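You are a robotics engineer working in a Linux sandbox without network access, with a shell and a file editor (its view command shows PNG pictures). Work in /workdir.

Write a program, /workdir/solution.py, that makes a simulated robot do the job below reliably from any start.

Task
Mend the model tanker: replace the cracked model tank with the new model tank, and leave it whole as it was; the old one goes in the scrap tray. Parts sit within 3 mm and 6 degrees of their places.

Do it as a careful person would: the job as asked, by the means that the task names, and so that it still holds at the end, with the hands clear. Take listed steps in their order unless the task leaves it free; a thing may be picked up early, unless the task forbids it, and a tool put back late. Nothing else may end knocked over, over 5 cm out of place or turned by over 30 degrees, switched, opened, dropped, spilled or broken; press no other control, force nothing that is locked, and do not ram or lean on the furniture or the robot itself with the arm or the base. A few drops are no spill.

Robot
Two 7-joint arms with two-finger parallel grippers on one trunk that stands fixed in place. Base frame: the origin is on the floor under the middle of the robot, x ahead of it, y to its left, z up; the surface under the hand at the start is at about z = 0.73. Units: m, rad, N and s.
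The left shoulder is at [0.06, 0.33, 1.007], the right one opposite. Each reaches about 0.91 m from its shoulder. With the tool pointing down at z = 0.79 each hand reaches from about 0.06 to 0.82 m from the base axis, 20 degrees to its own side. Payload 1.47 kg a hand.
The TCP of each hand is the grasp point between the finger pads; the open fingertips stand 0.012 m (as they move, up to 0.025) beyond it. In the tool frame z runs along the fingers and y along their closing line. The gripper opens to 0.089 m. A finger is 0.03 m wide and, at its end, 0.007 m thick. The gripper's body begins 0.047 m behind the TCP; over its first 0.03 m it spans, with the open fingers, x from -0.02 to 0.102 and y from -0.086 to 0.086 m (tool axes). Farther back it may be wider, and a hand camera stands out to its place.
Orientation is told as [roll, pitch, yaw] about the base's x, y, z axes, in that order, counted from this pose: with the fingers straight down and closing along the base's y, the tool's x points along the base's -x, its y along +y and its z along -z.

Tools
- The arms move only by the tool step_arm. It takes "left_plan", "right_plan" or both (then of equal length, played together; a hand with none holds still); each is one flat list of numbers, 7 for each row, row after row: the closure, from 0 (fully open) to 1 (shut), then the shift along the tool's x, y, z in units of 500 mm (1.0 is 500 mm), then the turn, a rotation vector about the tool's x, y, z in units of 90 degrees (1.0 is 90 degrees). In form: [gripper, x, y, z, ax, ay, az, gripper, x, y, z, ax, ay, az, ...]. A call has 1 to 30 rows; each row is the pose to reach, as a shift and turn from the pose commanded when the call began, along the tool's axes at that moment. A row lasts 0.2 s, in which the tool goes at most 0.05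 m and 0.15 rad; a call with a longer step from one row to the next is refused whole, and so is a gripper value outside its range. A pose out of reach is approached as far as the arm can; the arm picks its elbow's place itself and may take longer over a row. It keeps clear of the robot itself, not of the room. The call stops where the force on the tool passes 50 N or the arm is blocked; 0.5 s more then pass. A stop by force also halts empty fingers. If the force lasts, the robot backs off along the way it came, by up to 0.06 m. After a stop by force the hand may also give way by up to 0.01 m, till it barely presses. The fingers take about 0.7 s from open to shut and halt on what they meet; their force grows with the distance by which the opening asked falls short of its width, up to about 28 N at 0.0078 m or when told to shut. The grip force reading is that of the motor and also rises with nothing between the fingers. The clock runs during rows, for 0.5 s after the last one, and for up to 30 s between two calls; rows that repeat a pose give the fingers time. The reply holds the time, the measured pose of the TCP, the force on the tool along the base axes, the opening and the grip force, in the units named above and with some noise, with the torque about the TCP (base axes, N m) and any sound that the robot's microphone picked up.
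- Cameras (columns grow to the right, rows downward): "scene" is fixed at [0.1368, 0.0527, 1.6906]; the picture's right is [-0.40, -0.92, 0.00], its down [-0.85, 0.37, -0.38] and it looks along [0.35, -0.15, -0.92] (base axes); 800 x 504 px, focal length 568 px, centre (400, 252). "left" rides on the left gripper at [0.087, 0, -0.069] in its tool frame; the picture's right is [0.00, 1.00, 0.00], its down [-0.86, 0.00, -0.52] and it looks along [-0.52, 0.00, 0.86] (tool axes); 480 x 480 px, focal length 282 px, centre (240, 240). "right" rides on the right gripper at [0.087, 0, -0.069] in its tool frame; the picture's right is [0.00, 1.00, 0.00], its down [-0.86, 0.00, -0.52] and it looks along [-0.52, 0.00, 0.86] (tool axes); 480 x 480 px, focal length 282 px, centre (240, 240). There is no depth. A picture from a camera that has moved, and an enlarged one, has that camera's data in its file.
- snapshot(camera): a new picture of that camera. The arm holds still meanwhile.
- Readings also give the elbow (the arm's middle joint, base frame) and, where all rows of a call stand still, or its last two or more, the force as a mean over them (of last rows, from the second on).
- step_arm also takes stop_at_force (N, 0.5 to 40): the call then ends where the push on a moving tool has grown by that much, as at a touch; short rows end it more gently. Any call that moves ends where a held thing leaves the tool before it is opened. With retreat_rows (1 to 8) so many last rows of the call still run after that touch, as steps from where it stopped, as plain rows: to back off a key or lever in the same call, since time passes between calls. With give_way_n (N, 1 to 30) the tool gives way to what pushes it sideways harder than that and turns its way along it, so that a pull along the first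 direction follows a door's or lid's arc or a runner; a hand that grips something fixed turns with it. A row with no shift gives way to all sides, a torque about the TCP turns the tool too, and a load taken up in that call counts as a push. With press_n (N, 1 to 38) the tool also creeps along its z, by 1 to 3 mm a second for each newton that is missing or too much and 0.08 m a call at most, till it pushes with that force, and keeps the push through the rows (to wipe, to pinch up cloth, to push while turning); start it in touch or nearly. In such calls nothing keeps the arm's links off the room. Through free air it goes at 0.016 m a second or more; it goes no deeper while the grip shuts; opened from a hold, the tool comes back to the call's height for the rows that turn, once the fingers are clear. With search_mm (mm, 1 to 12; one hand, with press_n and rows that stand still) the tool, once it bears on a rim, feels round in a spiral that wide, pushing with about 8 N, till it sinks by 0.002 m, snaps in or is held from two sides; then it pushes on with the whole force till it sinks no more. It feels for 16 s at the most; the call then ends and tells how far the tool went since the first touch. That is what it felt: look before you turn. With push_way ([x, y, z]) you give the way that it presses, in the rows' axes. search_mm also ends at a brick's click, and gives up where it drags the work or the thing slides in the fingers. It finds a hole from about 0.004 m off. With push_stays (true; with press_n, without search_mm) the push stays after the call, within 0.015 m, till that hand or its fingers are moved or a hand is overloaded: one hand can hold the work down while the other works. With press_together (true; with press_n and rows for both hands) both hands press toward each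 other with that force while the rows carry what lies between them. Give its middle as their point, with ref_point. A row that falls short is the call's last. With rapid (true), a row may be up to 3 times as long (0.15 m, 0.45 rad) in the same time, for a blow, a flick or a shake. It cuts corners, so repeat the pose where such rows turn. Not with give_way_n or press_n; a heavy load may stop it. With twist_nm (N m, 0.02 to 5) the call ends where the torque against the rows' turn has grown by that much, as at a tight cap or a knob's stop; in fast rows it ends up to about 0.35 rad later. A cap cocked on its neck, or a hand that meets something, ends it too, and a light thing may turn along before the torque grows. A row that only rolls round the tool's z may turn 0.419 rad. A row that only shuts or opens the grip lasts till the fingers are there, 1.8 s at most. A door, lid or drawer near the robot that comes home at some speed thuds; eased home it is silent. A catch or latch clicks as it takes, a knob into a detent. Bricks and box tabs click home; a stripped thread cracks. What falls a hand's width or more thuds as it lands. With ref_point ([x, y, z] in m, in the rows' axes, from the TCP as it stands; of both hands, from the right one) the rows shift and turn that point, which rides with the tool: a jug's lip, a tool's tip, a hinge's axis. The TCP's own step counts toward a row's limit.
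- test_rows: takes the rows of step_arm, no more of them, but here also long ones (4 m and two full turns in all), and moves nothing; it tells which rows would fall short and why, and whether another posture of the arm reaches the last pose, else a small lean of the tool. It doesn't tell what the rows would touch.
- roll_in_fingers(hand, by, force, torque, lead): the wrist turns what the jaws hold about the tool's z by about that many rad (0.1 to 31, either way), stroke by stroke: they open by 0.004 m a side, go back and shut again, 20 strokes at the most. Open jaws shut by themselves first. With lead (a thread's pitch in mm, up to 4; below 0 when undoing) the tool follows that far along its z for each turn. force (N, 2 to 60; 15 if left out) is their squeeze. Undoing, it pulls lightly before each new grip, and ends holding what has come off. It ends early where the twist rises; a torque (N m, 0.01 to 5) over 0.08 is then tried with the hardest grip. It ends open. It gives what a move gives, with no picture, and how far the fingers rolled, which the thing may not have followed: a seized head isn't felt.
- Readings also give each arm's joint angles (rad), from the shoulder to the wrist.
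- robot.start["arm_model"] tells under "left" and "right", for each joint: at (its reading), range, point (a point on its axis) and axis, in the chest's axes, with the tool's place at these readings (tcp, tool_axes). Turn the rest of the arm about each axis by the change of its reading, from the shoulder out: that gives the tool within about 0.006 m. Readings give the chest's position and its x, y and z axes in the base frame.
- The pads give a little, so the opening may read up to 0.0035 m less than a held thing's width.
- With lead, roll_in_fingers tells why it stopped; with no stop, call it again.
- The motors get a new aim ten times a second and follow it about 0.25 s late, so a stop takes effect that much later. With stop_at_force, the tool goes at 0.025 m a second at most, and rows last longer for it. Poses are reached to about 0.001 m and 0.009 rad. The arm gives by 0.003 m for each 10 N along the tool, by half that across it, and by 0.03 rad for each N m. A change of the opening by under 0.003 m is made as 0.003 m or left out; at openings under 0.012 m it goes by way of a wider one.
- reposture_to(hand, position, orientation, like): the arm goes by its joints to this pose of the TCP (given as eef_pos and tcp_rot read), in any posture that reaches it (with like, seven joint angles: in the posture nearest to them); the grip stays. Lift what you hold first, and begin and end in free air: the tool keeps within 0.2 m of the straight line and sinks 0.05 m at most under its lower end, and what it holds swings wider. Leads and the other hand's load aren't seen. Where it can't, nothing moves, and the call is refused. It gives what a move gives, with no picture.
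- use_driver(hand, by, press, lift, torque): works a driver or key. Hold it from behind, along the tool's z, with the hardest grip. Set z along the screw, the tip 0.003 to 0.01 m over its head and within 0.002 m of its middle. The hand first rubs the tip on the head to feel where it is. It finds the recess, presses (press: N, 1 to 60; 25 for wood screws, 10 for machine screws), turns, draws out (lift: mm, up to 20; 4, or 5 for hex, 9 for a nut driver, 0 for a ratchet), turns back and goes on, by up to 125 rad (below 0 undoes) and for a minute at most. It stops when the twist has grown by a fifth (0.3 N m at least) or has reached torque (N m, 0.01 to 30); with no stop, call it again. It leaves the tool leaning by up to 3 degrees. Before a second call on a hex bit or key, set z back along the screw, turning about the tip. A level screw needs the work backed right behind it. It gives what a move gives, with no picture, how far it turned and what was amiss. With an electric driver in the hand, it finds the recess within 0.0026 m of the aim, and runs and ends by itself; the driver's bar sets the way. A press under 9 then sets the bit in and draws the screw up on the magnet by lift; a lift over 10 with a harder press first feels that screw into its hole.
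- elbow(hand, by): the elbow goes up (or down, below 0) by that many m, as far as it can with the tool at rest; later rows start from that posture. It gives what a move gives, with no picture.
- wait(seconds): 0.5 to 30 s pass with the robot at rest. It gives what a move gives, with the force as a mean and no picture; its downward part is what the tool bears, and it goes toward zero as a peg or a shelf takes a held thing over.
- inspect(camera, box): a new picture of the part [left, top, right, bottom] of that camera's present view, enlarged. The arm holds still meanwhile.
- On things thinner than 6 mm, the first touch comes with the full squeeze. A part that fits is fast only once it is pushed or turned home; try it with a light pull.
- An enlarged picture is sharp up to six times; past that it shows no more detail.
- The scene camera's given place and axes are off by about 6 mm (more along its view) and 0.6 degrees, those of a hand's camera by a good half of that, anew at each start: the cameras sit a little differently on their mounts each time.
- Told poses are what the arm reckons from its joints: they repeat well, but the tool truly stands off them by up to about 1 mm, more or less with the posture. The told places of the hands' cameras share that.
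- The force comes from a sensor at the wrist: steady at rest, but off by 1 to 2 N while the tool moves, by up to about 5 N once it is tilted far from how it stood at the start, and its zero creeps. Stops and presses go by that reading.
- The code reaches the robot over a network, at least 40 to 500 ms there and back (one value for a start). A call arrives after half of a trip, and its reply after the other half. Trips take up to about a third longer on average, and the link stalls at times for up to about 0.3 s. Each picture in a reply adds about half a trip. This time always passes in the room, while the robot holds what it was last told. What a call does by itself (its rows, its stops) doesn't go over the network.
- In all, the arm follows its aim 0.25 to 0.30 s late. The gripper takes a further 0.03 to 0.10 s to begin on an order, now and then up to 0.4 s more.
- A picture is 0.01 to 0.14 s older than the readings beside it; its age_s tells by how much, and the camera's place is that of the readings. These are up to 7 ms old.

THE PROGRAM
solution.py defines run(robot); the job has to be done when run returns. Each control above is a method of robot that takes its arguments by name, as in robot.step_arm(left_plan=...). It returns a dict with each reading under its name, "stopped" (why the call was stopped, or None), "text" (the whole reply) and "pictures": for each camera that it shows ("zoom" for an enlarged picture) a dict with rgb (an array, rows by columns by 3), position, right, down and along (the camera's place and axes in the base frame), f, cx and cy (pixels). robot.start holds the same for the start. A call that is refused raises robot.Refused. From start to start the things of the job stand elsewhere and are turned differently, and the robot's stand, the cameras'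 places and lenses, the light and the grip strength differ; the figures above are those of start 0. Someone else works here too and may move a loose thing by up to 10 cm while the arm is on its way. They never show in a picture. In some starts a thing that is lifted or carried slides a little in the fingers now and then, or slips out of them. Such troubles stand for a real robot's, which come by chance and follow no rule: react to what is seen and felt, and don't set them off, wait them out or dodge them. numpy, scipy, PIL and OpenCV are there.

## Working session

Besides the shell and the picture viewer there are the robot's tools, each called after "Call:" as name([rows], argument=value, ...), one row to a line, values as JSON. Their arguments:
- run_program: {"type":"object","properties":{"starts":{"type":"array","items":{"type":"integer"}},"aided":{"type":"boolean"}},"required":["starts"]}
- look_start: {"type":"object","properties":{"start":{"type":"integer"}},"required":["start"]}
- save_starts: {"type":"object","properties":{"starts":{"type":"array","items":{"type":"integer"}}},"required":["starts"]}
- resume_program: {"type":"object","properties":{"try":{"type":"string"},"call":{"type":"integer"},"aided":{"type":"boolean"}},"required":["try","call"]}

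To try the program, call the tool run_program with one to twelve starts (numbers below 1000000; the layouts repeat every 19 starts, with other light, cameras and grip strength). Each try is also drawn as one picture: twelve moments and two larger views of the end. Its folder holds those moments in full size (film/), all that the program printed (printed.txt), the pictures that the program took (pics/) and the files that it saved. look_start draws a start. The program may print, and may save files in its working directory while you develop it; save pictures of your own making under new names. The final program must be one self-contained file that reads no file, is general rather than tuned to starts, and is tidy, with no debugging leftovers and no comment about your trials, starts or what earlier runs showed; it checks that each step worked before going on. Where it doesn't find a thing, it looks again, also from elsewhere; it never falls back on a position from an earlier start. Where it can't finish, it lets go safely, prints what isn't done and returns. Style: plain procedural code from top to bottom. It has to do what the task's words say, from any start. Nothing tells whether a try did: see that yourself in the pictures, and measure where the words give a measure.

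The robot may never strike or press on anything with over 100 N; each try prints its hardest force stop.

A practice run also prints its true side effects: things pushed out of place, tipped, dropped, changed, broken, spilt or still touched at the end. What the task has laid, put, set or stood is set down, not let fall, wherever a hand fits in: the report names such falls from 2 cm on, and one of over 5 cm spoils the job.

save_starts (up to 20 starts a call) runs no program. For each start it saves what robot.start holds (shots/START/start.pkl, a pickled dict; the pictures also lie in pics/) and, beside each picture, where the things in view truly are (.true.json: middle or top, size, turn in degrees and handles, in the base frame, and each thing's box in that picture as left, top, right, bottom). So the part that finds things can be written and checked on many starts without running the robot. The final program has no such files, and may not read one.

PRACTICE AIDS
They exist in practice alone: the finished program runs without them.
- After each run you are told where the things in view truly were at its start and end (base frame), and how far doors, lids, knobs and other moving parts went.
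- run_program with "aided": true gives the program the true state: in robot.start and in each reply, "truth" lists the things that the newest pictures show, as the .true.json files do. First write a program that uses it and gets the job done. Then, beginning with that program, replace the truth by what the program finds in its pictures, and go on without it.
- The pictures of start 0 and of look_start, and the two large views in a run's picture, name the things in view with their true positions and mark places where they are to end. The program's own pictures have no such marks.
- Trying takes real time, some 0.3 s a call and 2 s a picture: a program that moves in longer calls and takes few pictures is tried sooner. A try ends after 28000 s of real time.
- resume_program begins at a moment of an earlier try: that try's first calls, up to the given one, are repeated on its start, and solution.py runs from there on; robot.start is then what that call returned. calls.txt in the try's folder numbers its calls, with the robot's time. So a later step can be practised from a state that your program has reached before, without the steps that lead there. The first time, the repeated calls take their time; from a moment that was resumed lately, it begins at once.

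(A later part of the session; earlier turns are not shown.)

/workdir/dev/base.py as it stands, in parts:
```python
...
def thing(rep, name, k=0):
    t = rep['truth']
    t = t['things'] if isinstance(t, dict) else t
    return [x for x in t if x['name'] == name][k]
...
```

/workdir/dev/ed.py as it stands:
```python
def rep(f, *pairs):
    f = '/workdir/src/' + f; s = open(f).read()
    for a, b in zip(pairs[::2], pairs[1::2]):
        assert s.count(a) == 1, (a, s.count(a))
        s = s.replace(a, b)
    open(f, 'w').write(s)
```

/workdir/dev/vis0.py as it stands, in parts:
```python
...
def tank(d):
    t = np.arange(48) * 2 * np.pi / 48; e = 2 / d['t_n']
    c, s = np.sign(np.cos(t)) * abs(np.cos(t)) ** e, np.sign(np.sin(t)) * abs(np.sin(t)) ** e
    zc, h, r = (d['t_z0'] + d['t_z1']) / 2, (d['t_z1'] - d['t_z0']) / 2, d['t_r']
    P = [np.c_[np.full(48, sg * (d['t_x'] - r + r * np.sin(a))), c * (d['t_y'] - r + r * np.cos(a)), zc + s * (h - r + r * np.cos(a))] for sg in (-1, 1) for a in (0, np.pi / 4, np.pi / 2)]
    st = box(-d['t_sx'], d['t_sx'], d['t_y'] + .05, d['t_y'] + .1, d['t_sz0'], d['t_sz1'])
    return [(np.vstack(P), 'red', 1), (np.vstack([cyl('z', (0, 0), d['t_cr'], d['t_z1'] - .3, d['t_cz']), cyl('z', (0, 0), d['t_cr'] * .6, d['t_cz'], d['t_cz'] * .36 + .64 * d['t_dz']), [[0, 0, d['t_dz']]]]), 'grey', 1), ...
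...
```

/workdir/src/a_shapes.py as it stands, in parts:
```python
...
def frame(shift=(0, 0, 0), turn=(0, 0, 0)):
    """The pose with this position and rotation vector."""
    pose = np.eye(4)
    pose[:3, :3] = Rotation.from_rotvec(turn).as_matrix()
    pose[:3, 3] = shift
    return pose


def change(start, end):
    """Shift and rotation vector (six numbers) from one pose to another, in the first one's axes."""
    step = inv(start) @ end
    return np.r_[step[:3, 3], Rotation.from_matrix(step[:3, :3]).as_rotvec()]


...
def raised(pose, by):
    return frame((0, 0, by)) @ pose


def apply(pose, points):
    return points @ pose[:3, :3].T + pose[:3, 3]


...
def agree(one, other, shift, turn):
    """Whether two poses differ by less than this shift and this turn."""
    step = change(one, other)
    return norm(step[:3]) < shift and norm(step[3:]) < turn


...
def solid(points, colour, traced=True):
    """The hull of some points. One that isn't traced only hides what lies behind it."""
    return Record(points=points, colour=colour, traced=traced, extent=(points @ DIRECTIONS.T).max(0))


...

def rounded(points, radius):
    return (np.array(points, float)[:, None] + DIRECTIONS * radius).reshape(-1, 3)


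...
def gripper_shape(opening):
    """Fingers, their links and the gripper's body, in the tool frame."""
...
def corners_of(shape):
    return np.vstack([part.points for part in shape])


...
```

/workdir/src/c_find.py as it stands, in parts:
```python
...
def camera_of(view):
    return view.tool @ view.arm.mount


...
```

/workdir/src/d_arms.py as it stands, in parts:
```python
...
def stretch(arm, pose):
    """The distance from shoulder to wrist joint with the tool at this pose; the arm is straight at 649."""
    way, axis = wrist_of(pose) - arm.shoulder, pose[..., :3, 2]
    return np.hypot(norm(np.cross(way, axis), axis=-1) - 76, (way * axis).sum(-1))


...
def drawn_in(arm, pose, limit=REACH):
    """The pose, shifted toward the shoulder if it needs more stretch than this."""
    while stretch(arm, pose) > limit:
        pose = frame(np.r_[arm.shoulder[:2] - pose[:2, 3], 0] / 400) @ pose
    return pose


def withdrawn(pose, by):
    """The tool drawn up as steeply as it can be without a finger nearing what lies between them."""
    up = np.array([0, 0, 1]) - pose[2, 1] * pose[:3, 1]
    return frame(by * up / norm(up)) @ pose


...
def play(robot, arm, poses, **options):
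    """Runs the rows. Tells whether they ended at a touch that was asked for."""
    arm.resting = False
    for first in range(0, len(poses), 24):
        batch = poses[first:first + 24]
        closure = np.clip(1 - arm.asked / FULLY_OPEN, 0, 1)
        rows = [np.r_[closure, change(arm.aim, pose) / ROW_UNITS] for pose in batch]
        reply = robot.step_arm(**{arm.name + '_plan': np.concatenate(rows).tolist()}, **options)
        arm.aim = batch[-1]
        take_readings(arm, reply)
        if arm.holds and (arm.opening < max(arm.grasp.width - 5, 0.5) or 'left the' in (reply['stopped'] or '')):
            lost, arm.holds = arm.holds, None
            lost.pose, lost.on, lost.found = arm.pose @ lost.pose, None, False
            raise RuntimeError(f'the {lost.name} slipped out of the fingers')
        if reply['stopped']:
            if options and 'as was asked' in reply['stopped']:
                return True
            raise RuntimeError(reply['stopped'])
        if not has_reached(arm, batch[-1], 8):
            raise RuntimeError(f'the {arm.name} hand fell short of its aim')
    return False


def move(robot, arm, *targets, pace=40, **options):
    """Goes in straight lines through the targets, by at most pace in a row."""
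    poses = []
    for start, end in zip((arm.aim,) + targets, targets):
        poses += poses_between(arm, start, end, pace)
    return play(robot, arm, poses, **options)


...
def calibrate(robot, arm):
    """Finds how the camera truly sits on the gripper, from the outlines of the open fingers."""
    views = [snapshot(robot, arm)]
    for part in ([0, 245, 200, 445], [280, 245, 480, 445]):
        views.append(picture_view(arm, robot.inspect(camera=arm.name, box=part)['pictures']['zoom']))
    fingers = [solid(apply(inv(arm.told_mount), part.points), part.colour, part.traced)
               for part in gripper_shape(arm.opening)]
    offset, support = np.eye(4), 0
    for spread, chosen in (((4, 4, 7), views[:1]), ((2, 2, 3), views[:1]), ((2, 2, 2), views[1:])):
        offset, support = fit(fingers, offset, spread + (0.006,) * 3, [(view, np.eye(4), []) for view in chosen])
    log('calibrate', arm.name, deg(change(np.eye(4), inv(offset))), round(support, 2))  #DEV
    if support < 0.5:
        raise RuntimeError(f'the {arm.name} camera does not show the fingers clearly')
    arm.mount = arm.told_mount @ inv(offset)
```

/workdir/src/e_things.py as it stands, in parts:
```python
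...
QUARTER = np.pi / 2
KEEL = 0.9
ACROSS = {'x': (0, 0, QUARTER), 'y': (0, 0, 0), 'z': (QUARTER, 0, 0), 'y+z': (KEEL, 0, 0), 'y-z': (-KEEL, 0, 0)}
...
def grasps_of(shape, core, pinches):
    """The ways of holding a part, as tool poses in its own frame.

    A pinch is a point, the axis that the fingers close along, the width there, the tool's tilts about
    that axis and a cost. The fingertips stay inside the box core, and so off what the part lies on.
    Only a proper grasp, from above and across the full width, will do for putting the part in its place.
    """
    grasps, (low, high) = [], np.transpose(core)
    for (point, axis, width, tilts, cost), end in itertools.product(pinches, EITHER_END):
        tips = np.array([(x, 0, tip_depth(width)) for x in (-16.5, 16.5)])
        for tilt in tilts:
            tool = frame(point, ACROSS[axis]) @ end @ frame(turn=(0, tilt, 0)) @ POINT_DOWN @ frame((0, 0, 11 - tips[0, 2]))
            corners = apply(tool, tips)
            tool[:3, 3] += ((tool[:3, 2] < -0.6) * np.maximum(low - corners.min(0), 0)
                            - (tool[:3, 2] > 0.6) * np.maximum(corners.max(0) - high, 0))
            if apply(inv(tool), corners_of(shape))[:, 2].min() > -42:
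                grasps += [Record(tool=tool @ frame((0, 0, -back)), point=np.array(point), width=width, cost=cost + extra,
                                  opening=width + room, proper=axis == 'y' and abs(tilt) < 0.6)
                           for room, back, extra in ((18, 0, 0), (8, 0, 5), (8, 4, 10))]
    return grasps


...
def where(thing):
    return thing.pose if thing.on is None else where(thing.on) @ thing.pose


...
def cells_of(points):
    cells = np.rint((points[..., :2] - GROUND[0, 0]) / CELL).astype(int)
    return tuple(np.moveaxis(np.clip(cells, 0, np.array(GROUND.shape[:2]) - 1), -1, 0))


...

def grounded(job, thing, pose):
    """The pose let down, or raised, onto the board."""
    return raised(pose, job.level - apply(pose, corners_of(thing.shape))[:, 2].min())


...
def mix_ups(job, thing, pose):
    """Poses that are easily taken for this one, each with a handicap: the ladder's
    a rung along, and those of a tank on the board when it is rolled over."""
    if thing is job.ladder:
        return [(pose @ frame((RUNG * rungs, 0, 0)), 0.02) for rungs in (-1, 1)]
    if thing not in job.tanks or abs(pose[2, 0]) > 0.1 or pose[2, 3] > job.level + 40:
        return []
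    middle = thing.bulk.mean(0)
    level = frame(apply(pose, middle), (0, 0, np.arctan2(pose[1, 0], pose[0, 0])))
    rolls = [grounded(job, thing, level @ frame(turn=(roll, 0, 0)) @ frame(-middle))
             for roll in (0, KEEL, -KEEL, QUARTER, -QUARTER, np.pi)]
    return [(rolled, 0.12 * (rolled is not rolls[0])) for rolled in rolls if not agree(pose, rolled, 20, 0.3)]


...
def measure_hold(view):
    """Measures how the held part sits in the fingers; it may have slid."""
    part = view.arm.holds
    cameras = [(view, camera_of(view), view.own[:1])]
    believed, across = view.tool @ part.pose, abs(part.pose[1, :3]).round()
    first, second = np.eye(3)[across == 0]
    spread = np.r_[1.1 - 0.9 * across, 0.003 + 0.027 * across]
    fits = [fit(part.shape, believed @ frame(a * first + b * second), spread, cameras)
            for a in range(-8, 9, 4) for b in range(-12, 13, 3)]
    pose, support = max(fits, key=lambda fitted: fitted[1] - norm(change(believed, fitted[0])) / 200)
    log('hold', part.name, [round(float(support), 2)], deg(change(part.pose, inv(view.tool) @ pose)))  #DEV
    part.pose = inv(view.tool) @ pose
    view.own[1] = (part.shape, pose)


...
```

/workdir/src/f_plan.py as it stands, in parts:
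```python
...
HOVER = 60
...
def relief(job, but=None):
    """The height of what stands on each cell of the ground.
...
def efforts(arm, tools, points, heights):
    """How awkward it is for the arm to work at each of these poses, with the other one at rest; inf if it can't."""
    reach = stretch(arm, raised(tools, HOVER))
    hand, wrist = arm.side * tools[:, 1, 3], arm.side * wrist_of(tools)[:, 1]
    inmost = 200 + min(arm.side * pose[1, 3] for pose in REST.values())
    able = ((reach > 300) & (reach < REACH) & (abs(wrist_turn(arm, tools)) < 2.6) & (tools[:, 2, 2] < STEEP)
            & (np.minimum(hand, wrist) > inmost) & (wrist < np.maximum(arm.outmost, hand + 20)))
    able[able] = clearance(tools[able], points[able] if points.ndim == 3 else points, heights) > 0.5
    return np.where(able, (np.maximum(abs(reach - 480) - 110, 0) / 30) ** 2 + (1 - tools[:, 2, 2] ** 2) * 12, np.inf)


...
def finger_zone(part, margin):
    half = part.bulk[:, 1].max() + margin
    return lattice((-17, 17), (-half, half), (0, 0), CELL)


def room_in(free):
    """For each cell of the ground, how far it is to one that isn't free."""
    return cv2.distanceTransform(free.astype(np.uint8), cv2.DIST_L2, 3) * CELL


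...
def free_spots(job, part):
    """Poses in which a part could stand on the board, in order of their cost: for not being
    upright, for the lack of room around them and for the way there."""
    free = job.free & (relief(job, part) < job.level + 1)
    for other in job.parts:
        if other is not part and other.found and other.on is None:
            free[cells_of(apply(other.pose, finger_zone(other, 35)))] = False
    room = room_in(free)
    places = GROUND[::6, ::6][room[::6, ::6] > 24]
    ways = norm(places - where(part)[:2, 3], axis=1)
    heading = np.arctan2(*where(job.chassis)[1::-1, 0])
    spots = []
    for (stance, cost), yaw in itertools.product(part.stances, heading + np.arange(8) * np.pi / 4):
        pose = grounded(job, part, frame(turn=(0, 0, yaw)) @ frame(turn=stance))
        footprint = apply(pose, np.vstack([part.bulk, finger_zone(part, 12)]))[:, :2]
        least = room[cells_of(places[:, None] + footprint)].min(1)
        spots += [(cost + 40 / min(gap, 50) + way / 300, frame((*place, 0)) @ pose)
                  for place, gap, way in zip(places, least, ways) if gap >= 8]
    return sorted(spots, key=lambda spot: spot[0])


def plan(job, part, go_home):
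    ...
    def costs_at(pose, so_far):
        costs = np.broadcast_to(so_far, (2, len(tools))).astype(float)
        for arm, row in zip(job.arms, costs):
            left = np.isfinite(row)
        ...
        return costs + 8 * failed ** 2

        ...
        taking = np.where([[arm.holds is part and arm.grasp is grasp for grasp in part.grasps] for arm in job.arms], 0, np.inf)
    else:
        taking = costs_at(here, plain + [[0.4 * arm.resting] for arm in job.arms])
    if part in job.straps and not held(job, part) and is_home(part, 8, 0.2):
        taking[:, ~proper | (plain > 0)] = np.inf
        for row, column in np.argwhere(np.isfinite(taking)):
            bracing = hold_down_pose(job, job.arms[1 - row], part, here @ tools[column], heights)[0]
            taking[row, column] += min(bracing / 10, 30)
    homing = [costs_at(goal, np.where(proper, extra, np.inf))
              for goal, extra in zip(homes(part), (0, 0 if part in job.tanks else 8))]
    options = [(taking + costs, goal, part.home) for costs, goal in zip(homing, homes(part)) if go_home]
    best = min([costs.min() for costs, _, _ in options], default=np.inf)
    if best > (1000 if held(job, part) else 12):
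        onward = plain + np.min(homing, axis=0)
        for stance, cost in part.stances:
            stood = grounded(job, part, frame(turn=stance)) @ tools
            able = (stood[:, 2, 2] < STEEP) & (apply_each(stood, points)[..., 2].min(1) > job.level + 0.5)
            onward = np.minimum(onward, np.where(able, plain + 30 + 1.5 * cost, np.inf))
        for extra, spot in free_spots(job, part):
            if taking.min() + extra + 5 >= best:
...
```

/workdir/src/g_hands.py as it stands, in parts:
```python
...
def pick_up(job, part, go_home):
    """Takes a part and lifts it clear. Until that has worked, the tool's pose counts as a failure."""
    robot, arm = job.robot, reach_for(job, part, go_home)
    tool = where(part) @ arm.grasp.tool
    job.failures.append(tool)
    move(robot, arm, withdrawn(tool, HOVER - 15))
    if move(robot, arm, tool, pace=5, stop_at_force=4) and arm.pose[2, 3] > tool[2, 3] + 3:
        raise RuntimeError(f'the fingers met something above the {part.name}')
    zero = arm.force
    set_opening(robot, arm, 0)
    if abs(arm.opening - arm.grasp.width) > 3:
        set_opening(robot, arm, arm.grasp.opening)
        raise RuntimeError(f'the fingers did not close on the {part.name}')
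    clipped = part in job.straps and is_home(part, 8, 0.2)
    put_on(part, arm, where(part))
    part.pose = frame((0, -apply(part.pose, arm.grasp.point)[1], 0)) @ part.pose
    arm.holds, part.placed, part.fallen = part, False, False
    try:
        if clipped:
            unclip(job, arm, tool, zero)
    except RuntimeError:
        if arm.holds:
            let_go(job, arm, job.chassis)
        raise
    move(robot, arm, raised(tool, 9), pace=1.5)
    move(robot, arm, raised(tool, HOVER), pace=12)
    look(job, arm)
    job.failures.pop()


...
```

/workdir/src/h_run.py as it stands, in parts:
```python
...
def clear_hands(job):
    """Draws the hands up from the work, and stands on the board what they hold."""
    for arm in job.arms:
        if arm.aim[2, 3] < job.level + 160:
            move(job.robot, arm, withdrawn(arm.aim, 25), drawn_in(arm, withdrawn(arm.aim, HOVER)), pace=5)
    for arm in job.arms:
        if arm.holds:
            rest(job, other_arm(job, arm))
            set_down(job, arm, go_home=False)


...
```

Call:
resume_program(try="033_start41", call=108, aided=true)

```text
start 41: the program ran to its end; ended at 246 s after 5 calls; force stops 0; side effects: none; picture: runs/034_start41/film.png
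truly, at the start (base frame, m): model tanker chassis middle [0.458, 0.048, 0.79], turned -100.0 degrees; new model tank middle [0.6, 0.156, 0.765], turned 47.0 degrees; tanker ladder middle [0.455, 0.031, 0.842], turned -100.0 degrees; model tank strap middle [0.461, 0.066, 0.814], turned -100.0 degrees; model tank strap middle [0.449, -0.005, 0.814], turned -100.0 degrees; cracked model tank middle [0.455, 0.031, 0.81], turned -100.0 degrees; scrap tin top [0.588, -0.032, 0.743], turned 97.0 degrees; scrap tray middle [0.588, -0.032, 0.751], turned 97.0 degrees; tanker project board middle [0.51, 0.068, 0.739], turned -97.0 degrees
truly, at the end (base frame, m): model tanker chassis middle [0.457, 0.049, 0.79], turned -100.0 degrees; new model tank middle [0.6, 0.156, 0.765], turned 47.0 degrees; tanker ladder middle [0.463, -0.17, 0.744], turned 170.0 degrees; model tank strap middle [0.513, 0.286, 0.769], turned -100.0 degrees; model tank strap middle [0.583, -0.219, 0.769], turned -10.0 degrees; cracked model tank middle [0.513, -0.028, 0.777], turned -94.0 degrees; scrap tin top [0.588, -0.032, 0.743], turned 97.0 degrees; scrap tray middle [0.588, -0.032, 0.751], turned 97.0 degrees; tanker project board middle [0.51, 0.068, 0.739], turned -97.0 degrees; tanker leaflet middle [0.842, 0.145, 0.863], turned -87.0 degrees
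clock: 244.6
left_eef_pos: [0.5603, 0.0228, 0.8503]
left_tcp_rot: [-0.707, -0.085, -1.428]
left_wrist_force: [-0.4, 0.0, -0.2]
left_ft_torque: [-0.03, -0.04, 0.01]
left_opening: 0.0721
left_grip_force: 0.1
left_joint angles: [0.279, 1.312, 0.469, 0.398, 0.028, 2.009, 2.222]
left_elbow: [0.3372, 0.2261, 1.0371]
left hand out of reach, approached as far as the arm can: row 1 (row 1: the arm is stretched; short by 0.003 m and 0.0 rad)
right_eef_pos: [0.5001, -0.3097, 1.06]
right_tcp_rot: [0.002, -0.005, 2.344]
right_wrist_force: [-0.9, 0.1, -0.1]
right_ft_torque: [-0.01, -0.14, 0.0]
right_opening: 0.0888
right_grip_force: 0.1
right_joint angles: [-0.065, -0.129, 0.101, 1.913, 0.016, 1.361, 0.831]
right_elbow: [0.0739, -0.326, 1.304]
left joints allow a turn about the tool's z of: [5.411, -0.873]
chest position: [0.0001, 0.0002, 1.0071]
chest axes: [[1.0, 0.0, 0.0], [0.0, 1.0, 0.0], [0.0, 0.0, 1.0]]
(0, 0, -0.1) left hand would fall short: row 1 (row 1: the arm is stretched; short by 0.049 m and 0.0 rad; no clear posture reaches the last pose from here; it does with the tool turned by [0.07, -0.524, 0.052] rad about the base axes)
(0.1, 0, 0) every row is in reach
(0, 0.1, 0) left hand would fall short: row 1 (row 1: the arm is stretched; short by 0.048 m and 0.0 rad; no clear posture reaches the last pose from here; it does with the tool turned by [0.07, -0.524, 0.052] rad about the base axes)
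(0, -0.1, 0) every row is in reach
```

```bash
cd /workdir && cat > /tmp/e.py <<'E'
exec(open('dev/ed.py').read())
rep('d_arms.py',
'''    up = np.array([0, 0, 1]) - pose[2, 1] * pose[:3, 1]
    return frame(by * up / norm(up)) @ pose
''',
'''    up, pose = (0, 0, 1) - pose[..., 2:3, 1] * pose[..., :3, 1], pose.copy()
    pose[..., :3, 3] += by * up / (norm(up, axis=-1, keepdims=True) + 1e-9)
    return pose
''',
"max(arm.grasp.width - 5, 0.5)", "max(arm.grasp.width - 12, 0.5)")
rep('f_plan.py',
"    reach = stretch(arm, raised(tools, HOVER))\n",
"    reach = np.maximum(stretch(arm, raised(tools, HOVER)), stretch(arm, withdrawn(tools, HOVER)))\n",
'''    free = job.free & (relief(job, part) < job.level + 1)
    for other in job.parts:''',
'''    free = job.free & (relief(job, part) < job.level + 1)
    bare = room_in(free)
    for other in job.parts:''',
"    places = GROUND[::6, ::6][room[::6, ::6] > 24]\n",
"    places = GROUND[::6, ::6][bare[::6, ::6] > 24]\n",
'''        footprint = apply(pose, np.vstack([part.bulk, finger_zone(part, 12)]))[:, :2]
        least = room[cells_of(places[:, None] + footprint)].min(1)
        spots += [(cost + 40 / min(gap, 50) + way / 300, frame((*place, 0)) @ pose)
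                  for place, gap, way in zip(places, least, ways) if gap >= 8]
''',
'''        body, fingers = (cells_of(places[:, None] + apply(pose, points)[:, :2])
                         for points in (part.bulk, finger_zone(part, 12)))
        gaps = np.minimum(room[body].min(1), room[fingers].min(1))
        costs = cost + 40 / np.clip(gaps, 1, 50) + ways / 300
        spots += [(costs[index], frame((*places[index], 0)) @ pose) for index in np.flatnonzero(bare[body].all(1))]
''',
'''    homing = [costs_at(goal, np.where(proper, extra, np.inf))
              for goal, extra in zip(homes(part), (0, 0 if part in job.tanks else 8))]
    options = [(taking + costs, goal, part.home) for costs, goal in zip(homing, homes(part)) if go_home]
''',
'''    if part.home is job.tray:
        goals = [goal for home in homes(part) for goal in rolled_over(part, home)]
        homing = [costs_at(goal, 8 * (goal[2, 2] < 0.9)) for goal in goals]
    else:
        goals, end_for_end = homes(part), 0 if part in job.tanks else 8
        homing = [costs_at(goal, np.where(proper, extra, np.inf)) for goal, extra in zip(goals, (0, end_for_end))]
    options = [(taking + costs, goal, part.home) for costs, goal in zip(homing, goals) if go_home]
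''')
rep('e_things.py',
'''grasps += [Record(tool=tool @ frame((0, 0, -back)), point=np.array(point), width=width, cost=cost + extra,
                                  opening=width + room, proper=axis == 'y' and abs(tilt) < 0.6)''',
'''grasps += [Record(tool=tool @ frame((0, 0, -back)), pinch=frame(point, ACROSS[axis]), width=width,
                                  opening=width + room, cost=cost + extra, proper=axis == 'y' and abs(tilt) < 0.6)''',
'''def grounded(job, thing, pose):
    """The pose let down, or raised, onto the board."""
    return raised(pose, job.level - apply(pose, corners_of(thing.shape))[:, 2].min())
''',
'''def lowest(thing, pose):
    return apply(pose, corners_of(thing.shape))[:, 2].min()


def grounded(job, thing, pose):
    """The pose let down, or raised, onto the board."""
    return raised(pose, job.level - lowest(thing, pose))


def rolled_over(tank, pose):
    """The poses in which a tank can lie at the place of this one, along the same line."""
    middle = tank.bulk.mean(0)
    line = frame(apply(pose, middle), (0, 0, np.arctan2(pose[1, 0], pose[0, 0])))
    rolls = [line @ frame(turn=(roll, 0, 0)) @ frame(-middle) for roll in (0, KEEL, -KEEL, QUARTER, -QUARTER, np.pi)]
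    return [raised(rolled, lowest(tank, pose) - lowest(tank, rolled)) for rolled in rolls]
''',
'''    middle = thing.bulk.mean(0)
    level = frame(apply(pose, middle), (0, 0, np.arctan2(pose[1, 0], pose[0, 0])))
    rolls = [grounded(job, thing, level @ frame(turn=(roll, 0, 0)) @ frame(-middle))
             for roll in (0, KEEL, -KEEL, QUARTER, -QUARTER, np.pi)]
    return [(rolled, 0.12 * (rolled is not rolls[0])) for rolled in rolls if not agree(pose, rolled, 20, 0.3)]
''',
'''    return [(rolled, 0.12 * (rolled[2, 2] < 0.9)) for rolled in rolled_over(thing, grounded(job, thing, pose))
            if not agree(pose, rolled, 20, 0.3)]
''',
'''    part = view.arm.holds
    cameras = [(view, camera_of(view), view.own[:1])]
    believed, across = view.tool @ part.pose, abs(part.pose[1, :3]).round()
    first, second = np.eye(3)[across == 0]
    spread = np.r_[1.1 - 0.9 * across, 0.003 + 0.027 * across]
    fits = [fit(part.shape, believed @ frame(a * first + b * second), spread, cameras)
            for a in range(-8, 9, 4) for b in range(-12, 13, 3)]
    pose, support = max(fits, key=lambda fitted: fitted[1] - norm(change(believed, fitted[0])) / 200)
''',
'''    part, pinch = view.arm.holds, view.arm.grasp.pinch
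    shape, believed = placed_at(inv(pinch), part.shape), view.tool @ part.pose @ pinch
    cameras = [(view, camera_of(view), view.own[:1])]
    fits = [fit(shape, believed @ frame((x, 0, z)), (1.1, 0.2, 1.1, 0.003, 0.03, 0.003), cameras)
            for x in range(-8, 9, 4) for z in range(-12, 13, 3)]
    pose, support = max(fits, key=lambda fitted: fitted[1] - norm(change(believed, fitted[0])) / 200)
    pose = pose @ inv(pinch)
''')
rep('a_shapes.py', '''def rounded(points, radius):''', '''def placed_at(pose, shape):
    return [solid(apply(pose, part.points), part.colour, part.traced) for part in shape]


def rounded(points, radius):''')
rep('d_arms.py', '''    fingers = [solid(apply(inv(arm.told_mount), part.points), part.colour, part.traced)
               for part in gripper_shape(arm.opening)]
''', '''    fingers = placed_at(inv(arm.told_mount), gripper_shape(arm.opening))
''')
rep('g_hands.py', "frame((0, -apply(part.pose, arm.grasp.point)[1], 0)) @ part.pose", "frame((0, -(part.pose @ arm.grasp.pinch)[1, 3], 0)) @ part.pose")
rep('h_run.py', "move(job.robot, arm, withdrawn(arm.aim, 25), drawn_in(arm, withdrawn(arm.aim, HOVER)), pace=5)",
"move(job.robot, arm, *(drawn_in(arm, withdrawn(arm.aim, by)) for by in (25, HOVER)), pace=5)")
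E
python /tmp/e.py; python dev/build.py; grep -v judge runs/033_start40/log.txt | grep -B4 -A6 DROP | cut -c1-220;  awk '$1>=140 && $1<=175' runs/033_start40/truth.txt | cut -c1-75 | tail; dev/sum.sh 033_start42 | cut -c1-220; dev/sum.sh 033_start43 | cut -c1-220; tail -5 runs/033_start38/log.txt | cut -c1-200
```

```text
1714 lines
 195.4       c97 right [594.   14.2 884.9] off [-0.5 -0.   0.1] F [0.0, 0.1, -0.2] open 53.5 elb -0.2421 q3 0.35  
 195.4 view 17 c98
 195.4 hold cracked tank [0.93] [-0.62 -0.02  0.42  0.03 -0.11  0.08]
 195.4 plan cracked tank 0.0 right tilt 0.01 0.00 w 54 c 0 cam -1.0 to [ 505.4 -229.4  743.5   89.3    0. ] scrap tray stretch [591, 390]
 195.4 DROP cracked tank
 204.4       c100 right [ 512.  -209.2  888.8] off [-0.5 -0.  -0.8] F [-0.1, 0.4, -0.1] open 0.0 elb -0.308 q3 -0.08 ['heard: crash'] the held thing left the tool
 204.4 TROUBLE the cracked tank slipped out of the fingers
 207.8       c101 right [ 512.4 -209.1  949.1] off [0.6 0.1 0.3] F [-0.1, 0.2, 0.1] open 0.0 elb -0.3151 q3 -0.08  
 209.6       c102 right [ 500.4 -310.1 1059.9] off [ 0.4 -0.1 -0.1] F [0.3, 0.1, 0.0] open 0.0 elb -0.3299 q3 -0.01  
 215.0       c103 right [ 529.9 -199.8 1040.1] off [-0.1  0.2  0.1] F [0.4, 0.0, 0.3] open 0.0 elb -0.3299 q3 -0.33  
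 216.8       c104 right [ 529.8 -199.8 1039.8] off [-0.2  0.2 -0.2] F [0.0, 0.0, 0.7] open 88.7 elb -0.3299 q3 -0.33  
 150.8 c76 ed model tank [[594, 14, 810, -91, 0]] el tank strap [[596, 51, 
 151.9 c77 ed model tank [[594, 14, 810, -91, 0]] el tank strap [[595, 51, 
 153.7 c78 ed model tank [[594, 14, 810, -91, 0]] el tank strap [[596, 50, 
 155.3 c79 ed model tank [[594, 14, 810, -91, 0]] el tank strap [[595, 50, 
 157.1 c80 ed model tank [[594, 14, 810, -91, 0]] el tank strap [[595, 51, 
 157.1 c81 ed model tank [[594, 14, 810, -91, 0]] el tank strap [[474, -86,
 164.6 c82 ed model tank [[594, 14, 810, -91, 0]] el tank strap [[465, -98,
 166.2 c83 ed model tank [[594, 14, 810, -91, 0]] el tank strap [[465, -97,
 166.2 c84 ed model tank [[594, 14, 810, -91, 0]] el tank strap [[464, -97,
 171.2 c85 ed model tank [[594, 14, 810, -91, 0]] el tank strap [[464, -98,
== 033_start42

 18.2 ladder False R.0 R.0 st-1.3 pk 
 53.3 rear strap False R.0 <pop> p4.5:-0.2 p9:-0.1 R.0 st-0.6 pk 
 86.1 front strap False L.0 <pop> p4.5:-0.4 p9:-0.1 L.0 st-1.0 pk 
 120.9 cracked tank True R.0 R.0 !! the cracked tank slipped out of the fingers 
 221.8 cracked tank True R.2 R.2 !! the cracked tank slipped out of the fingers {cracked s0.00} {cracked s0.44} 
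 318.0 cracked tank True R.2w49c8 {cracked s0.48} !! the fingers did not close on the cracked tank {cracked s0.49} 
 365.8 cracked tank True 
 365.8 push cracked tank right [ 409.9 -490. 778.7 15. 151.4] [-50.23 -13.46 0. ] dragged [-50.94 -13.68 0.73] F [0.1, 0.1, -0.1] {cracked s0.07} !! the cracked tank is not to be seen after the push 
 457.6 cracked tank True R.6w49c18 !! the fingers did not close on the cracked tank {cracked s0.00} 
 529.1 cracked tank True 
 529.1 push cracked tank right [ 316. -450.7 768.5 -0. 151.4] [ 0. -52. 0.] dragged [ -0.24 -52.41 -0.11] F [0.1, -0.1, -0.1] {cracked s0.49} R.1w49c8 {cracked s0.41} R.1 R.1 st1.4 pk 
 622.8 cracked tank True R.0 R.0 st-1.4 OK -0.1 -1.5 -1.5 
 651.0 new tank True R.0 R.0 d-0.1 OK -0.0 -0.5 -1.5 
 692.7 front strap True L.0 L.0 d0.8 <snap> P16.9 OK 0.1 0.2 -0.0 
 752.2 rear strap True L.0 L.0 d0.1 <snap> P15.1 OK -0.0 0.1 -0.2 
 810.7 ladder True L.0 L.0 d0.4 OK -0.3 0.4 0.1 {chassis s0.49} END
== 033_start43

 19.3 ladder False L.0 L.0 L.0 st-1.0 pk 
 67.8 rear strap False R.0 <pop> p4.5:-0.4 p9:-0.1 R.0 st-0.4 pk 
 106.7 front strap False L.0 p4.5:-5.8 BR <pop> p6:-0.1 p10:0.1 p14:-0.2 L.0 st-0.8 pk 
 175.4 cracked tank True R.0 R.0 !! the cracked tank slipped out of the fingers {new s0.47} 
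 250.6 cracked tank True 
 250.6 push cracked tank left [406.5 -18.8 785.7 15. 180. ] [50.23 13.46 0. ] dragged [50.98 13.14 0.97] F [-1.0, -2.2, 1.5] {cracked s0.13} !! the cracked tank is not to be seen after the push {rear s0.49} 
 359.2 cracked tank True 
 359.2 push cracked tank left [451.7 -18.4 775.1 -75. 180. ] [50.23 13.46 0. ] dragged [25.71 7.34 -0.17] F [-0.1, 0.1, -0.2] 
 410.1 push cracked tank left [470. -15.8 774.8 -75. 180. ] [50.23 13.46 0. ] dragged [21.88 5.68 -0.26] F [-0.4, 0.1, -0.4] 
 449.2 push cracked tank left [485.2 -14.5 774.9 -75. 180. ] [50.23 13.46 0. ] dragged [18.19 5.72 -0.28] F [-0.1, 0.3, -0.6] R.0w49c13 R.0w49c13 st-0.4 pk 
 532.0 cracked tank True R.5w49c8 R.5w49c8 st-0.8 pk 
 563.9 cracked tank True R.9 R.0 st1.3 OK -1.3 1.3 -0.8 
 601.2 new tank True R.0 R.0 R.0 !! the new tank slipped out of the fingers {ladder s0.47} 
 722.2 new tank True L.0w49c8 L.0w49c8 st-1.1 pk 
 773.7 new tank True R.5w49c8 R.5w49c8 st-0.4 pk 
 818.7 new tank True R.9 R.9 d-0.2 OK 0.6 0.6 -0.1 
 867.3 front strap True L.0 L.0 d0.1 <snap> P23.7 OK 0.2 0.1 -0.5 
 930.7 rear strap True L.0 L.0 d0.6 <snap> P15.7 OK 0.2 -0.3 0.3 
 1007.3 ladder True L.0 L.0 L.0 d-0.9 OK 0.8 0.3 0.4 END
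 219.8       c101 right [ 496.2 -128.3  778.3] off [-0.4  0.4 -0.5] F [0.4, 0.2, 0.4] open 66.8 elb -0.264 q3 0.19  
 221.3       c102 right [ 496.2 -128.6  778.6] off [-0.4  0.1 -0.2] F [0.3, 0.2, 0.6] open 58.0 elb -0.265 q3 0.19  
 223.3       c103 right [ 496.9 -128.3  788.1] off [0.3 0.4 0.3] F [0.6, 0.1, -0.3] open 58.0 elb -0.2659 q3 0.19  
 225.0       c104 right [ 495.7 -128.   838.8] off [-0.9  0.7  0. ] F [0.6, 0.3, -0.3] open 58.0 elb -0.2709 q3 0.20  
 225.0 view 25 c105
```

```bash
cd /workdir; ls; ls dev src; wc -l src/*.py
```

```text
dev
pics
runs
shots
solution.py
src
src_bak1
src_bak2
src_bak3
start0
v
dev:
ba.npy
ba.py
ba1.npy
base.py
build.py
col.py
ed.py
fing.py
geo.py
lib.py
mont.py
montp.py
o_collect.py
o_drag.py
o_drop.py
o_hold.py
o_tank.py
rect.py
show.py
show2.py
sum.sh
t0.py
t1.py
t10.py
t11.py
t12.py
t13.py
t14.py
t15.py
t16.py
t17.py
t18.py
t19.py
t2.py
t3.py
t4.py
t5.py
t6.py
t7.py
t8.py
t9.py
vis0.py
x1.py
x2.py
x3.py
x4.py
x5.py

src:
a_shapes.py
b_vision.py
c_find.py
d_arms.py
e_things.py
f_plan.py
g_hands.py
h_run.py
z_dev.py
  212 src/a_shapes.py
  114 src/b_vision.py
  211 src/c_find.py
  193 src/d_arms.py
  298 src/e_things.py
  181 src/f_plan.py
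  390 src/g_hands.py
   67 src/h_run.py
   48 src/z_dev.py
 1714 total
```

```bash
cd /workdir; cat src/a_shapes.py src/b_vision.py
```

```text
"""Mend the model tanker: swap its cracked tank for the new one.

The ladder and the two straps are taken off and stood on the board, the cracked
tank goes into the scrap tray, the new tank into the pocket of the deck, and the
straps and the ladder go back. Things are found by their colours in the pictures
of the hand cameras and measured by fitting their outlines to the edges there.

Lengths are in mm, angles in rad, and poses are 4 x 4 matrices.
"""
import itertools
import re
from types import SimpleNamespace as Record

import cv2
import numpy as np
from numpy.linalg import inv, norm
from scipy.ndimage import gaussian_filter1d
from scipy.spatial import cKDTree
from scipy.spatial.transform import Rotation


# ---------------------------------------------------------------------------
# Poses
# ---------------------------------------------------------------------------

def frame(shift=(0, 0, 0), turn=(0, 0, 0)):
    """The pose with this position and rotation vector."""
    pose = np.eye(4)
    pose[:3, :3] = Rotation.from_rotvec(turn).as_matrix()
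    pose[:3, 3] = shift
    return pose


def change(start, end):
    """Shift and rotation vector (six numbers) from one pose to another, in the first one's axes."""
    step = inv(start) @ end
    return np.r_[step[:3, 3], Rotation.from_matrix(step[:3, :3]).as_rotvec()]


def moved(pose, step):
    """The pose after a step of six numbers in its own axes."""
    return pose @ frame(step[:3], step[3:])


def raised(pose, by):
    return frame((0, 0, by)) @ pose


def apply(pose, points):
    return points @ pose[:3, :3].T + pose[:3, 3]


def apply_each(poses, points):
    return points @ np.swapaxes(poses[..., :3, :3], -1, -2) + poses[..., None, :3, 3]


def wrap(angle):
    return (angle + np.pi) % (2 * np.pi) - np.pi


def agree(one, other, shift, turn):
    """Whether two poses differ by less than this shift and this turn."""
    step = change(one, other)
    return norm(step[:3]) < shift and norm(step[3:]) < turn


def squared(pose):
    """The pose with its steepest axis made vertical."""
    axis = np.argmax(abs(pose[2, :3]))
    lean = np.cross(pose[:3, axis] * np.sign(pose[2, axis]), (0, 0, 1))
    return pose @ frame(turn=lean @ pose[:3, :3])


EITHER_END = [np.eye(4), frame(turn=(0, 0, np.pi))]
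POINT_DOWN = np.diag([-1.0, 1.0, -1.0, 1.0])


# ---------------------------------------------------------------------------
# Shapes: each is a list of convex solids, with z up from its foot and x along the tanker
# ---------------------------------------------------------------------------

RUNG = 10
DIRECTIONS = np.array([d for d in itertools.product(range(-2, 3), repeat=3) if max(map(abs, d)) == 2], float)
DIRECTIONS /= norm(DIRECTIONS, axis=1, keepdims=True)


def solid(points, colour, traced=True):
    """The hull of some points. One that isn't traced only hides what lies behind it."""
    return Record(points=points, colour=colour, traced=traced, extent=(points @ DIRECTIONS.T).max(0))


def pair(points, colour, traced=True):
    """A solid and its mirror image on the other side."""
    return [solid(points * [1, side, 1], colour, traced) for side in (1, -1)]


def placed_at(pose, shape):
    return [solid(apply(pose, part.points), part.colour, part.traced) for part in shape]


def rounded(points, radius):
    return (np.array(points, float)[:, None] + DIRECTIONS * radius).reshape(-1, 3)


def box(xs, ys, zs, radius=0):
    corners = np.array(list(itertools.product(*[(low + radius, high - radius) for low, high in (xs, ys, zs)])), float)
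    return rounded(corners, radius) if radius else corners


def lattice(xs, ys, zs, step=8):
    """Points that fill a box."""
    axes = [np.linspace(low, high, int(np.ceil((high - low) / step)) + 1) for low, high in (xs, ys, zs)]
    return np.stack(np.meshgrid(*axes), axis=-1).reshape(-1, 3)


def disc(radius, z, count=24):
    around = np.arange(count) * 2 * np.pi / count
    return np.c_[radius * np.cos(around), radius * np.sin(around), np.full(count, z)]


def plate(half_x, half_y, radius, zs):
    """A flat box with rounded corners."""
    return (box((radius - half_x, half_x - radius), (radius - half_y, half_y - radius), zs)[:, None]
            + disc(radius, 0, 16)).reshape(-1, 3)


def chassis_shape():
    cab_side = [(-124.9, 47), (-124.9, 70.7), (-116.7, 94.2), (-73.2, 94.2), (-73.2, 47)]
    shape = [solid(box((-147.6, 111.6), (-50, 50), (0, 13), 1.2), 'wood'),
             solid(box((-131, 74), (-36.5, 36.5), (14, 40)), 'black', traced=False),
             solid(box((-66, 90), (-36, 36), (41, 51)), 'deck'),
             solid(box((-50.5, 50.5), (-15.6, 15.6), (51.02, 51.03)), 'shade'),
             solid(rounded([(x, y, z) for x, z in cab_side for y in (-31.7, 31.7)], 3), 'red'),
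             solid(box((-109.7, -101.1), (-21.9, 21.9), (95.8, 102.8), 2.1), 'blue'),
             solid(box((66.2, 90.1), (-34.9, 34.9), (50.9, 85.4), 2.6), 'red')]
    for x in (-36, 36):
        shape += pair(box((x - 7.4, x + 7.4), (27.2, 31.6), (51.02, 51.03)), 'black')
    shape += pair(box((-125.1, -72.9), (34.8, 34.9), (60.8, 66.4)), 'white')
    return shape + pair(box((70.2, 86.4), (35, 35.1), (54, 81.3)), 'white')


def tank_shape(colour):
    circle = disc(1, 0, 48)[:, :2]
    section = np.sign(circle) * abs(circle) ** 0.55
    body = [np.c_[np.full(48, end * x), section * (27 - inset, 21.1 - inset) + (0, 27.8)]
            for end in (-1, 1) for x, inset in ((57.4, 0), (59.2, 0.75), (59.9, 2.5))]
    cap = [disc(8, 48.6), disc(8, 51.2), disc(4.8, 52.6), disc(0.5, 53.4)]
    return [solid(np.vstack(body), colour), solid(np.vstack(cap), 'white'),
            solid(box((-50.1, 50.1), (-15, 15), (0, 7)), 'black')]


def strap_shape():
    return ([solid(box((-6.9, 6.9), (-31.15, 31.15), (49.4, 52.9), 0.8), 'silver')]
            + pair(box((-6.9, 6.9), (27.5, 31.15), (0, 49.4)), 'silver')
            + pair(box((-6.8, 6.8), (14.8, 17.4), (51.9, 59.4), 0.7), 'silver'))


def ladder_shape():
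    rung = np.vstack([disc(1.2, y, 12) for y in (-12, 12)])[:, [0, 2, 1]]
    return (pair(box((-65.8, 65.8), (11.1, 14), (0, 9.8), 0.45), 'yellow')
            + [solid(rung + (x, 0, 5.1), 'yellow') for x in range(-60, 61, RUNG)])


def tray_shape():
    rim = [(-79, 48.2, 22.4), (79, 48.2, 22.4)], [(83.2, -44, 22.4), (83.2, 44, 22.4)]
    return ([solid(rounded(bar, 1.6) * (side, side, 1), 'tin') for bar in rim for side in (1, -1)]
            + [solid(plate(80, 45, 6, (0, 4)), 'tin', traced=False)])


def tip_depth(opening):
    """How far the fingertips stand beyond the TCP; they swing on links."""
    return np.sqrt(55 ** 2 - (opening / 2 - 9) ** 2) - 30


def gripper_shape(opening):
    """Fingers, their links and the gripper's body, in the tool frame."""
    tip = np.array([0, opening / 2, tip_depth(opening)])
    pad = plate(14.3, 18.5, 1.7, (0.17, 1.88))[:, [0, 2, 1]] + tip - (0, 0, 18.5)
    back = plate(16.55, 18, 2.6, (1.88, 6.93))[:, [0, 2, 1]] + tip - (0, 0, 18)
    rib = box((-10.05, 10.05), (6.93, 12.8), (-45, -12.6)) + tip
    inner = np.vstack([box((-19, 19), (2, 19), (-60, -42)) + tip, box((-19, 19), (10, 70), (-80, -70))])
    outer = np.vstack([box((-10, 10), (8, 19), (-60, -42)), box((-10, 10), (35, 55), (-75, -57))]) + tip
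    return (pair(pad, 'black') + pair(back, 'black') + pair(rib, 'black')
            + pair(inner, 'black', traced=False) + pair(outer, 'black', traced=False)
            + [solid(box((-20, 20), (-60, 60), (-80, -46)), 'white', traced=False)])


def gripper_points(opening):
    """Points on all that could bump into something: fingers, links, camera and wrist."""
    tip = np.array([0, opening / 2, tip_depth(opening)])
    half = np.vstack([lattice((-16.5, 16.5), (0, 7), (-36, 0), 12) + tip,
                      lattice((-10, 10), (13, 13), (-13, -13)) + tip,
                      lattice((-19, 19), (2, 22), (-42, -42)) + tip,
                      lattice((-12, 12), (22, 42), (-55, -55)) + tip,
                      lattice((-20, 20), (0, 70), (-47, -47), 12),
                      lattice((20, 104), (0, 30), (-47, -47), 12),
                      lattice((112, 112), (0, 30), (-90, -60), 15),
                      lattice((-62, 48), (0, 48), (-190, -80), 55)])
    return np.vstack([half, half * (1, -1, 1)])


def corners_of(shape):
    return np.vstack([part.points for part in shape])


def ray_lengths(part, origins, rays):
    """How many times its own length each ray goes before it enters a solid; inf where it misses."""
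    slope = rays @ DIRECTIONS.T
    length = (part.extent - origins @ DIRECTIONS.T) / np.where(abs(slope) < 1e-12, 1e-12, slope)
    enter = np.where(slope < -1e-12, length, -np.inf).max(1)
    leave = np.where(slope >= -1e-12, length, np.inf).min(1)
    return np.where((enter <= leave) & (leave > 0), enter, np.inf)


# ---------------------------------------------------------------------------
# Measuring a pose from the edges in a picture
# ---------------------------------------------------------------------------

def project(view, points):
    """Pixels of points that are given in the camera's axes."""
    return points[..., :2] / np.maximum(points[..., 2:], 1) * view.f + view.centre


def sample(image, pixels):
    pixels = pixels.astype(np.float32)
    return cv2.remap(image, pixels[..., 0], pixels[..., 1], cv2.INTER_LINEAR)


def outline(view, shape, pose, others, spacing=6):
    """Points on the visible outlines of a shape (camera axes), and the outward normals in the picture.

    The pose and those of the others, pairs of shape and pose, are in the camera's axes.
    """
    points, normals, owners = [], [], []
    for index, part in enumerate(shape):
        corners = apply(pose, part.points)
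        if not part.traced or corners[:, 2].min() < 10:
            continue
        hull = cv2.convexHull(project(view, corners).astype(np.float32), returnPoints=False)[:, 0]
        corners = corners[np.r_[hull, hull[0]]]
        pixels = project(view, corners)
        sides = np.diff(pixels, axis=0)
        run = np.r_[0, np.cumsum(norm(sides, axis=1))]
        at = np.arange(spacing / 2, run[-1], spacing)
        rays = np.c_[corners[:, :2], np.ones(len(corners))] / corners[:, 2:]
        x, y, nearness = (np.interp(at, run, column) for column in rays.T)
        along = sides[np.searchsorted(run, at) - 1]
        points += list(np.c_[x, y, np.ones(len(at))] / nearness[:, None])
        normals += list(along[:, ::-1] * (1, -1) / norm(along, axis=1, keepdims=True))
        owners += [index] * len(at)
    points, normals, owners = np.reshape(points, (-1, 3)), np.reshape(normals, (-1, 2)), np.array(owners, int)
    pixels = project(view, points)
    keep = ((pixels > 6) & (pixels < np.array(view.rgb.shape[1::-1]) - 7)).all(1)
    colours = np.array([part.colour for part in shape])[owners]
    aside = np.c_[normals, np.zeros(len(points))] * points[:, 2:] * 2 / view.f
    for other_shape, other_pose in [(shape, pose)] + others:
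        back = inv(other_pose)
        for index, part in enumerate(other_shape):
            test = np.flatnonzero(keep & ((owners != index) | (other_shape is not shape)))
            outer, inner = ((ray_lengths(part, back[:3, 3], (points[test] + side * aside[test]) @ back[:3, :3].T) - 1)
                            * points[test, 2] for side in (1, -1))
            blends_in = (colours[test] == part.colour) & (outer < 12)
            keep[test] = (np.minimum(outer, inner) > -2) & ~blends_in
    return points[keep], normals[keep]


def edge_evidence(view, shape, pose, others, reach=26):
    """For each outline point: how a step of the pose moves it along its normal, and the
    offsets (mm) and strengths of the picture's edges there, and the size of a pixel."""
    points, normals = outline(view, shape, pose, others)
    if len(points) == 0:
        return np.zeros((0, 6)), np.zeros((0, 2 * reach + 1)), np.zeros((0, 2 * reach + 1)), np.zeros(0)
    steps = np.arange(-reach - 4, reach + 5.0)
    lines = project(view, points)[:, None] + normals[:, None] * steps[:, None]
    along = normals[:, None, ::-1] * (1, -1)
    profiles = np.mean([sample(view.rgb, lines + along * k) for k in range(-2, 3)], axis=0)
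    slope = norm(gaussian_filter1d(profiles, 1.0, axis=1, order=1), axis=2)
    before, here, after = slope[:, 3:-5], slope[:, 4:-4], slope[:, 5:-3]
    peak = (here > before) & (here >= after) & (here > 2.5)
    offsets = steps[4:-4] + np.clip(0.5 * (before - after) / (before - 2 * here + after - 1e-9), -0.5, 0.5)
    pixel = points[:, 2] / view.f
    push = np.c_[normals, -(normals * points[:, :2]).sum(1) / points[:, 2]] @ pose[:3, :3]
    levers = np.c_[push, np.cross(apply(inv(pose), points), push)]
    return levers, offsets * pixel[:, None], np.where(peak, here / (here + 12), 0), pixel


def best_grid_step(levers, strengths, pixel, spread):
    """The step in the three freest directions that brings most of the outline onto edges."""
    sway = spread * np.sqrt((levers ** 2).mean(0))
    freest = np.argsort(-sway)[:3]
    steps = np.zeros((15 ** 3, 6))
    steps[:, freest] = np.array(list(itertools.product(np.linspace(-2, 2, 15), repeat=3))) * spread[freest]
    cell = max(1.0, 0.17 * sway.max() / np.median(pixel))
    strengths = np.pad(np.minimum(gaussian_filter1d(strengths, cell, axis=1) * cell * 2.5, 0.7), ((0, 0), (1, 1)))
    width = strengths.shape[1]
    columns = np.clip(np.rint(steps @ levers.T / pixel).astype(int) + width // 2, 0, width - 1)
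    score = strengths[np.arange(len(pixel)), columns].mean(1)
    return steps[np.argmax(score * (1 - 0.01 * ((steps / spread) ** 2).sum(1)))]


def fit(shape, guess, spread, cameras, leeway=0.3):
    """The pose near the guess that suits the edges best, and the share of the outline found on edges.

    spread: how far the guess may be off, as six numbers in its own axes.
    cameras: for each picture its view, its pose and what else stands there (shapes and poses).
    leeway: how near to an edge a point of the outline has to be to count as on it.
    """
    pose, spread = guess, np.array(spread, float)
    for stage, slack in enumerate((1.2, 0.8, 0.4, 0.25)):
        evidence = [edge_evidence(view, shape, inv(eye) @ pose, [(s, inv(eye) @ p) for s, p in others])
                    for view, eye, others in cameras]
        levers, offsets, strengths, pixel = (np.concatenate(column) for column in zip(*evidence))
        if len(pixel) < 15:
            return guess, 0.0
        step = best_grid_step(levers, strengths, pixel, spread) if stage == 0 else np.zeros(6)
        rows = np.arange(len(pixel))
        for width in np.geomspace(slack, slack / 2, 4):
            width = np.maximum(width, 0.7 * pixel)
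            weights = strengths * np.exp(-0.5 * ((offsets - (levers @ step)[:, None]) / width[:, None]) ** 2)
            chosen = weights.argmax(1)
            weighted = levers.T * weights[rows, chosen] / (2 * width) ** 2
            step = np.linalg.solve(weighted @ levers + np.diag(spread ** -2),
                                   weighted @ offsets[rows, chosen] - change(guess, pose) / spread ** 2)
        pose = moved(pose, step)
    on_edge = (strengths > 0) & (abs(offsets - (levers @ step)[:, None]) < np.maximum(0.8 * pixel, leeway)[:, None])
    return pose, on_edge.any(1).mean()
```

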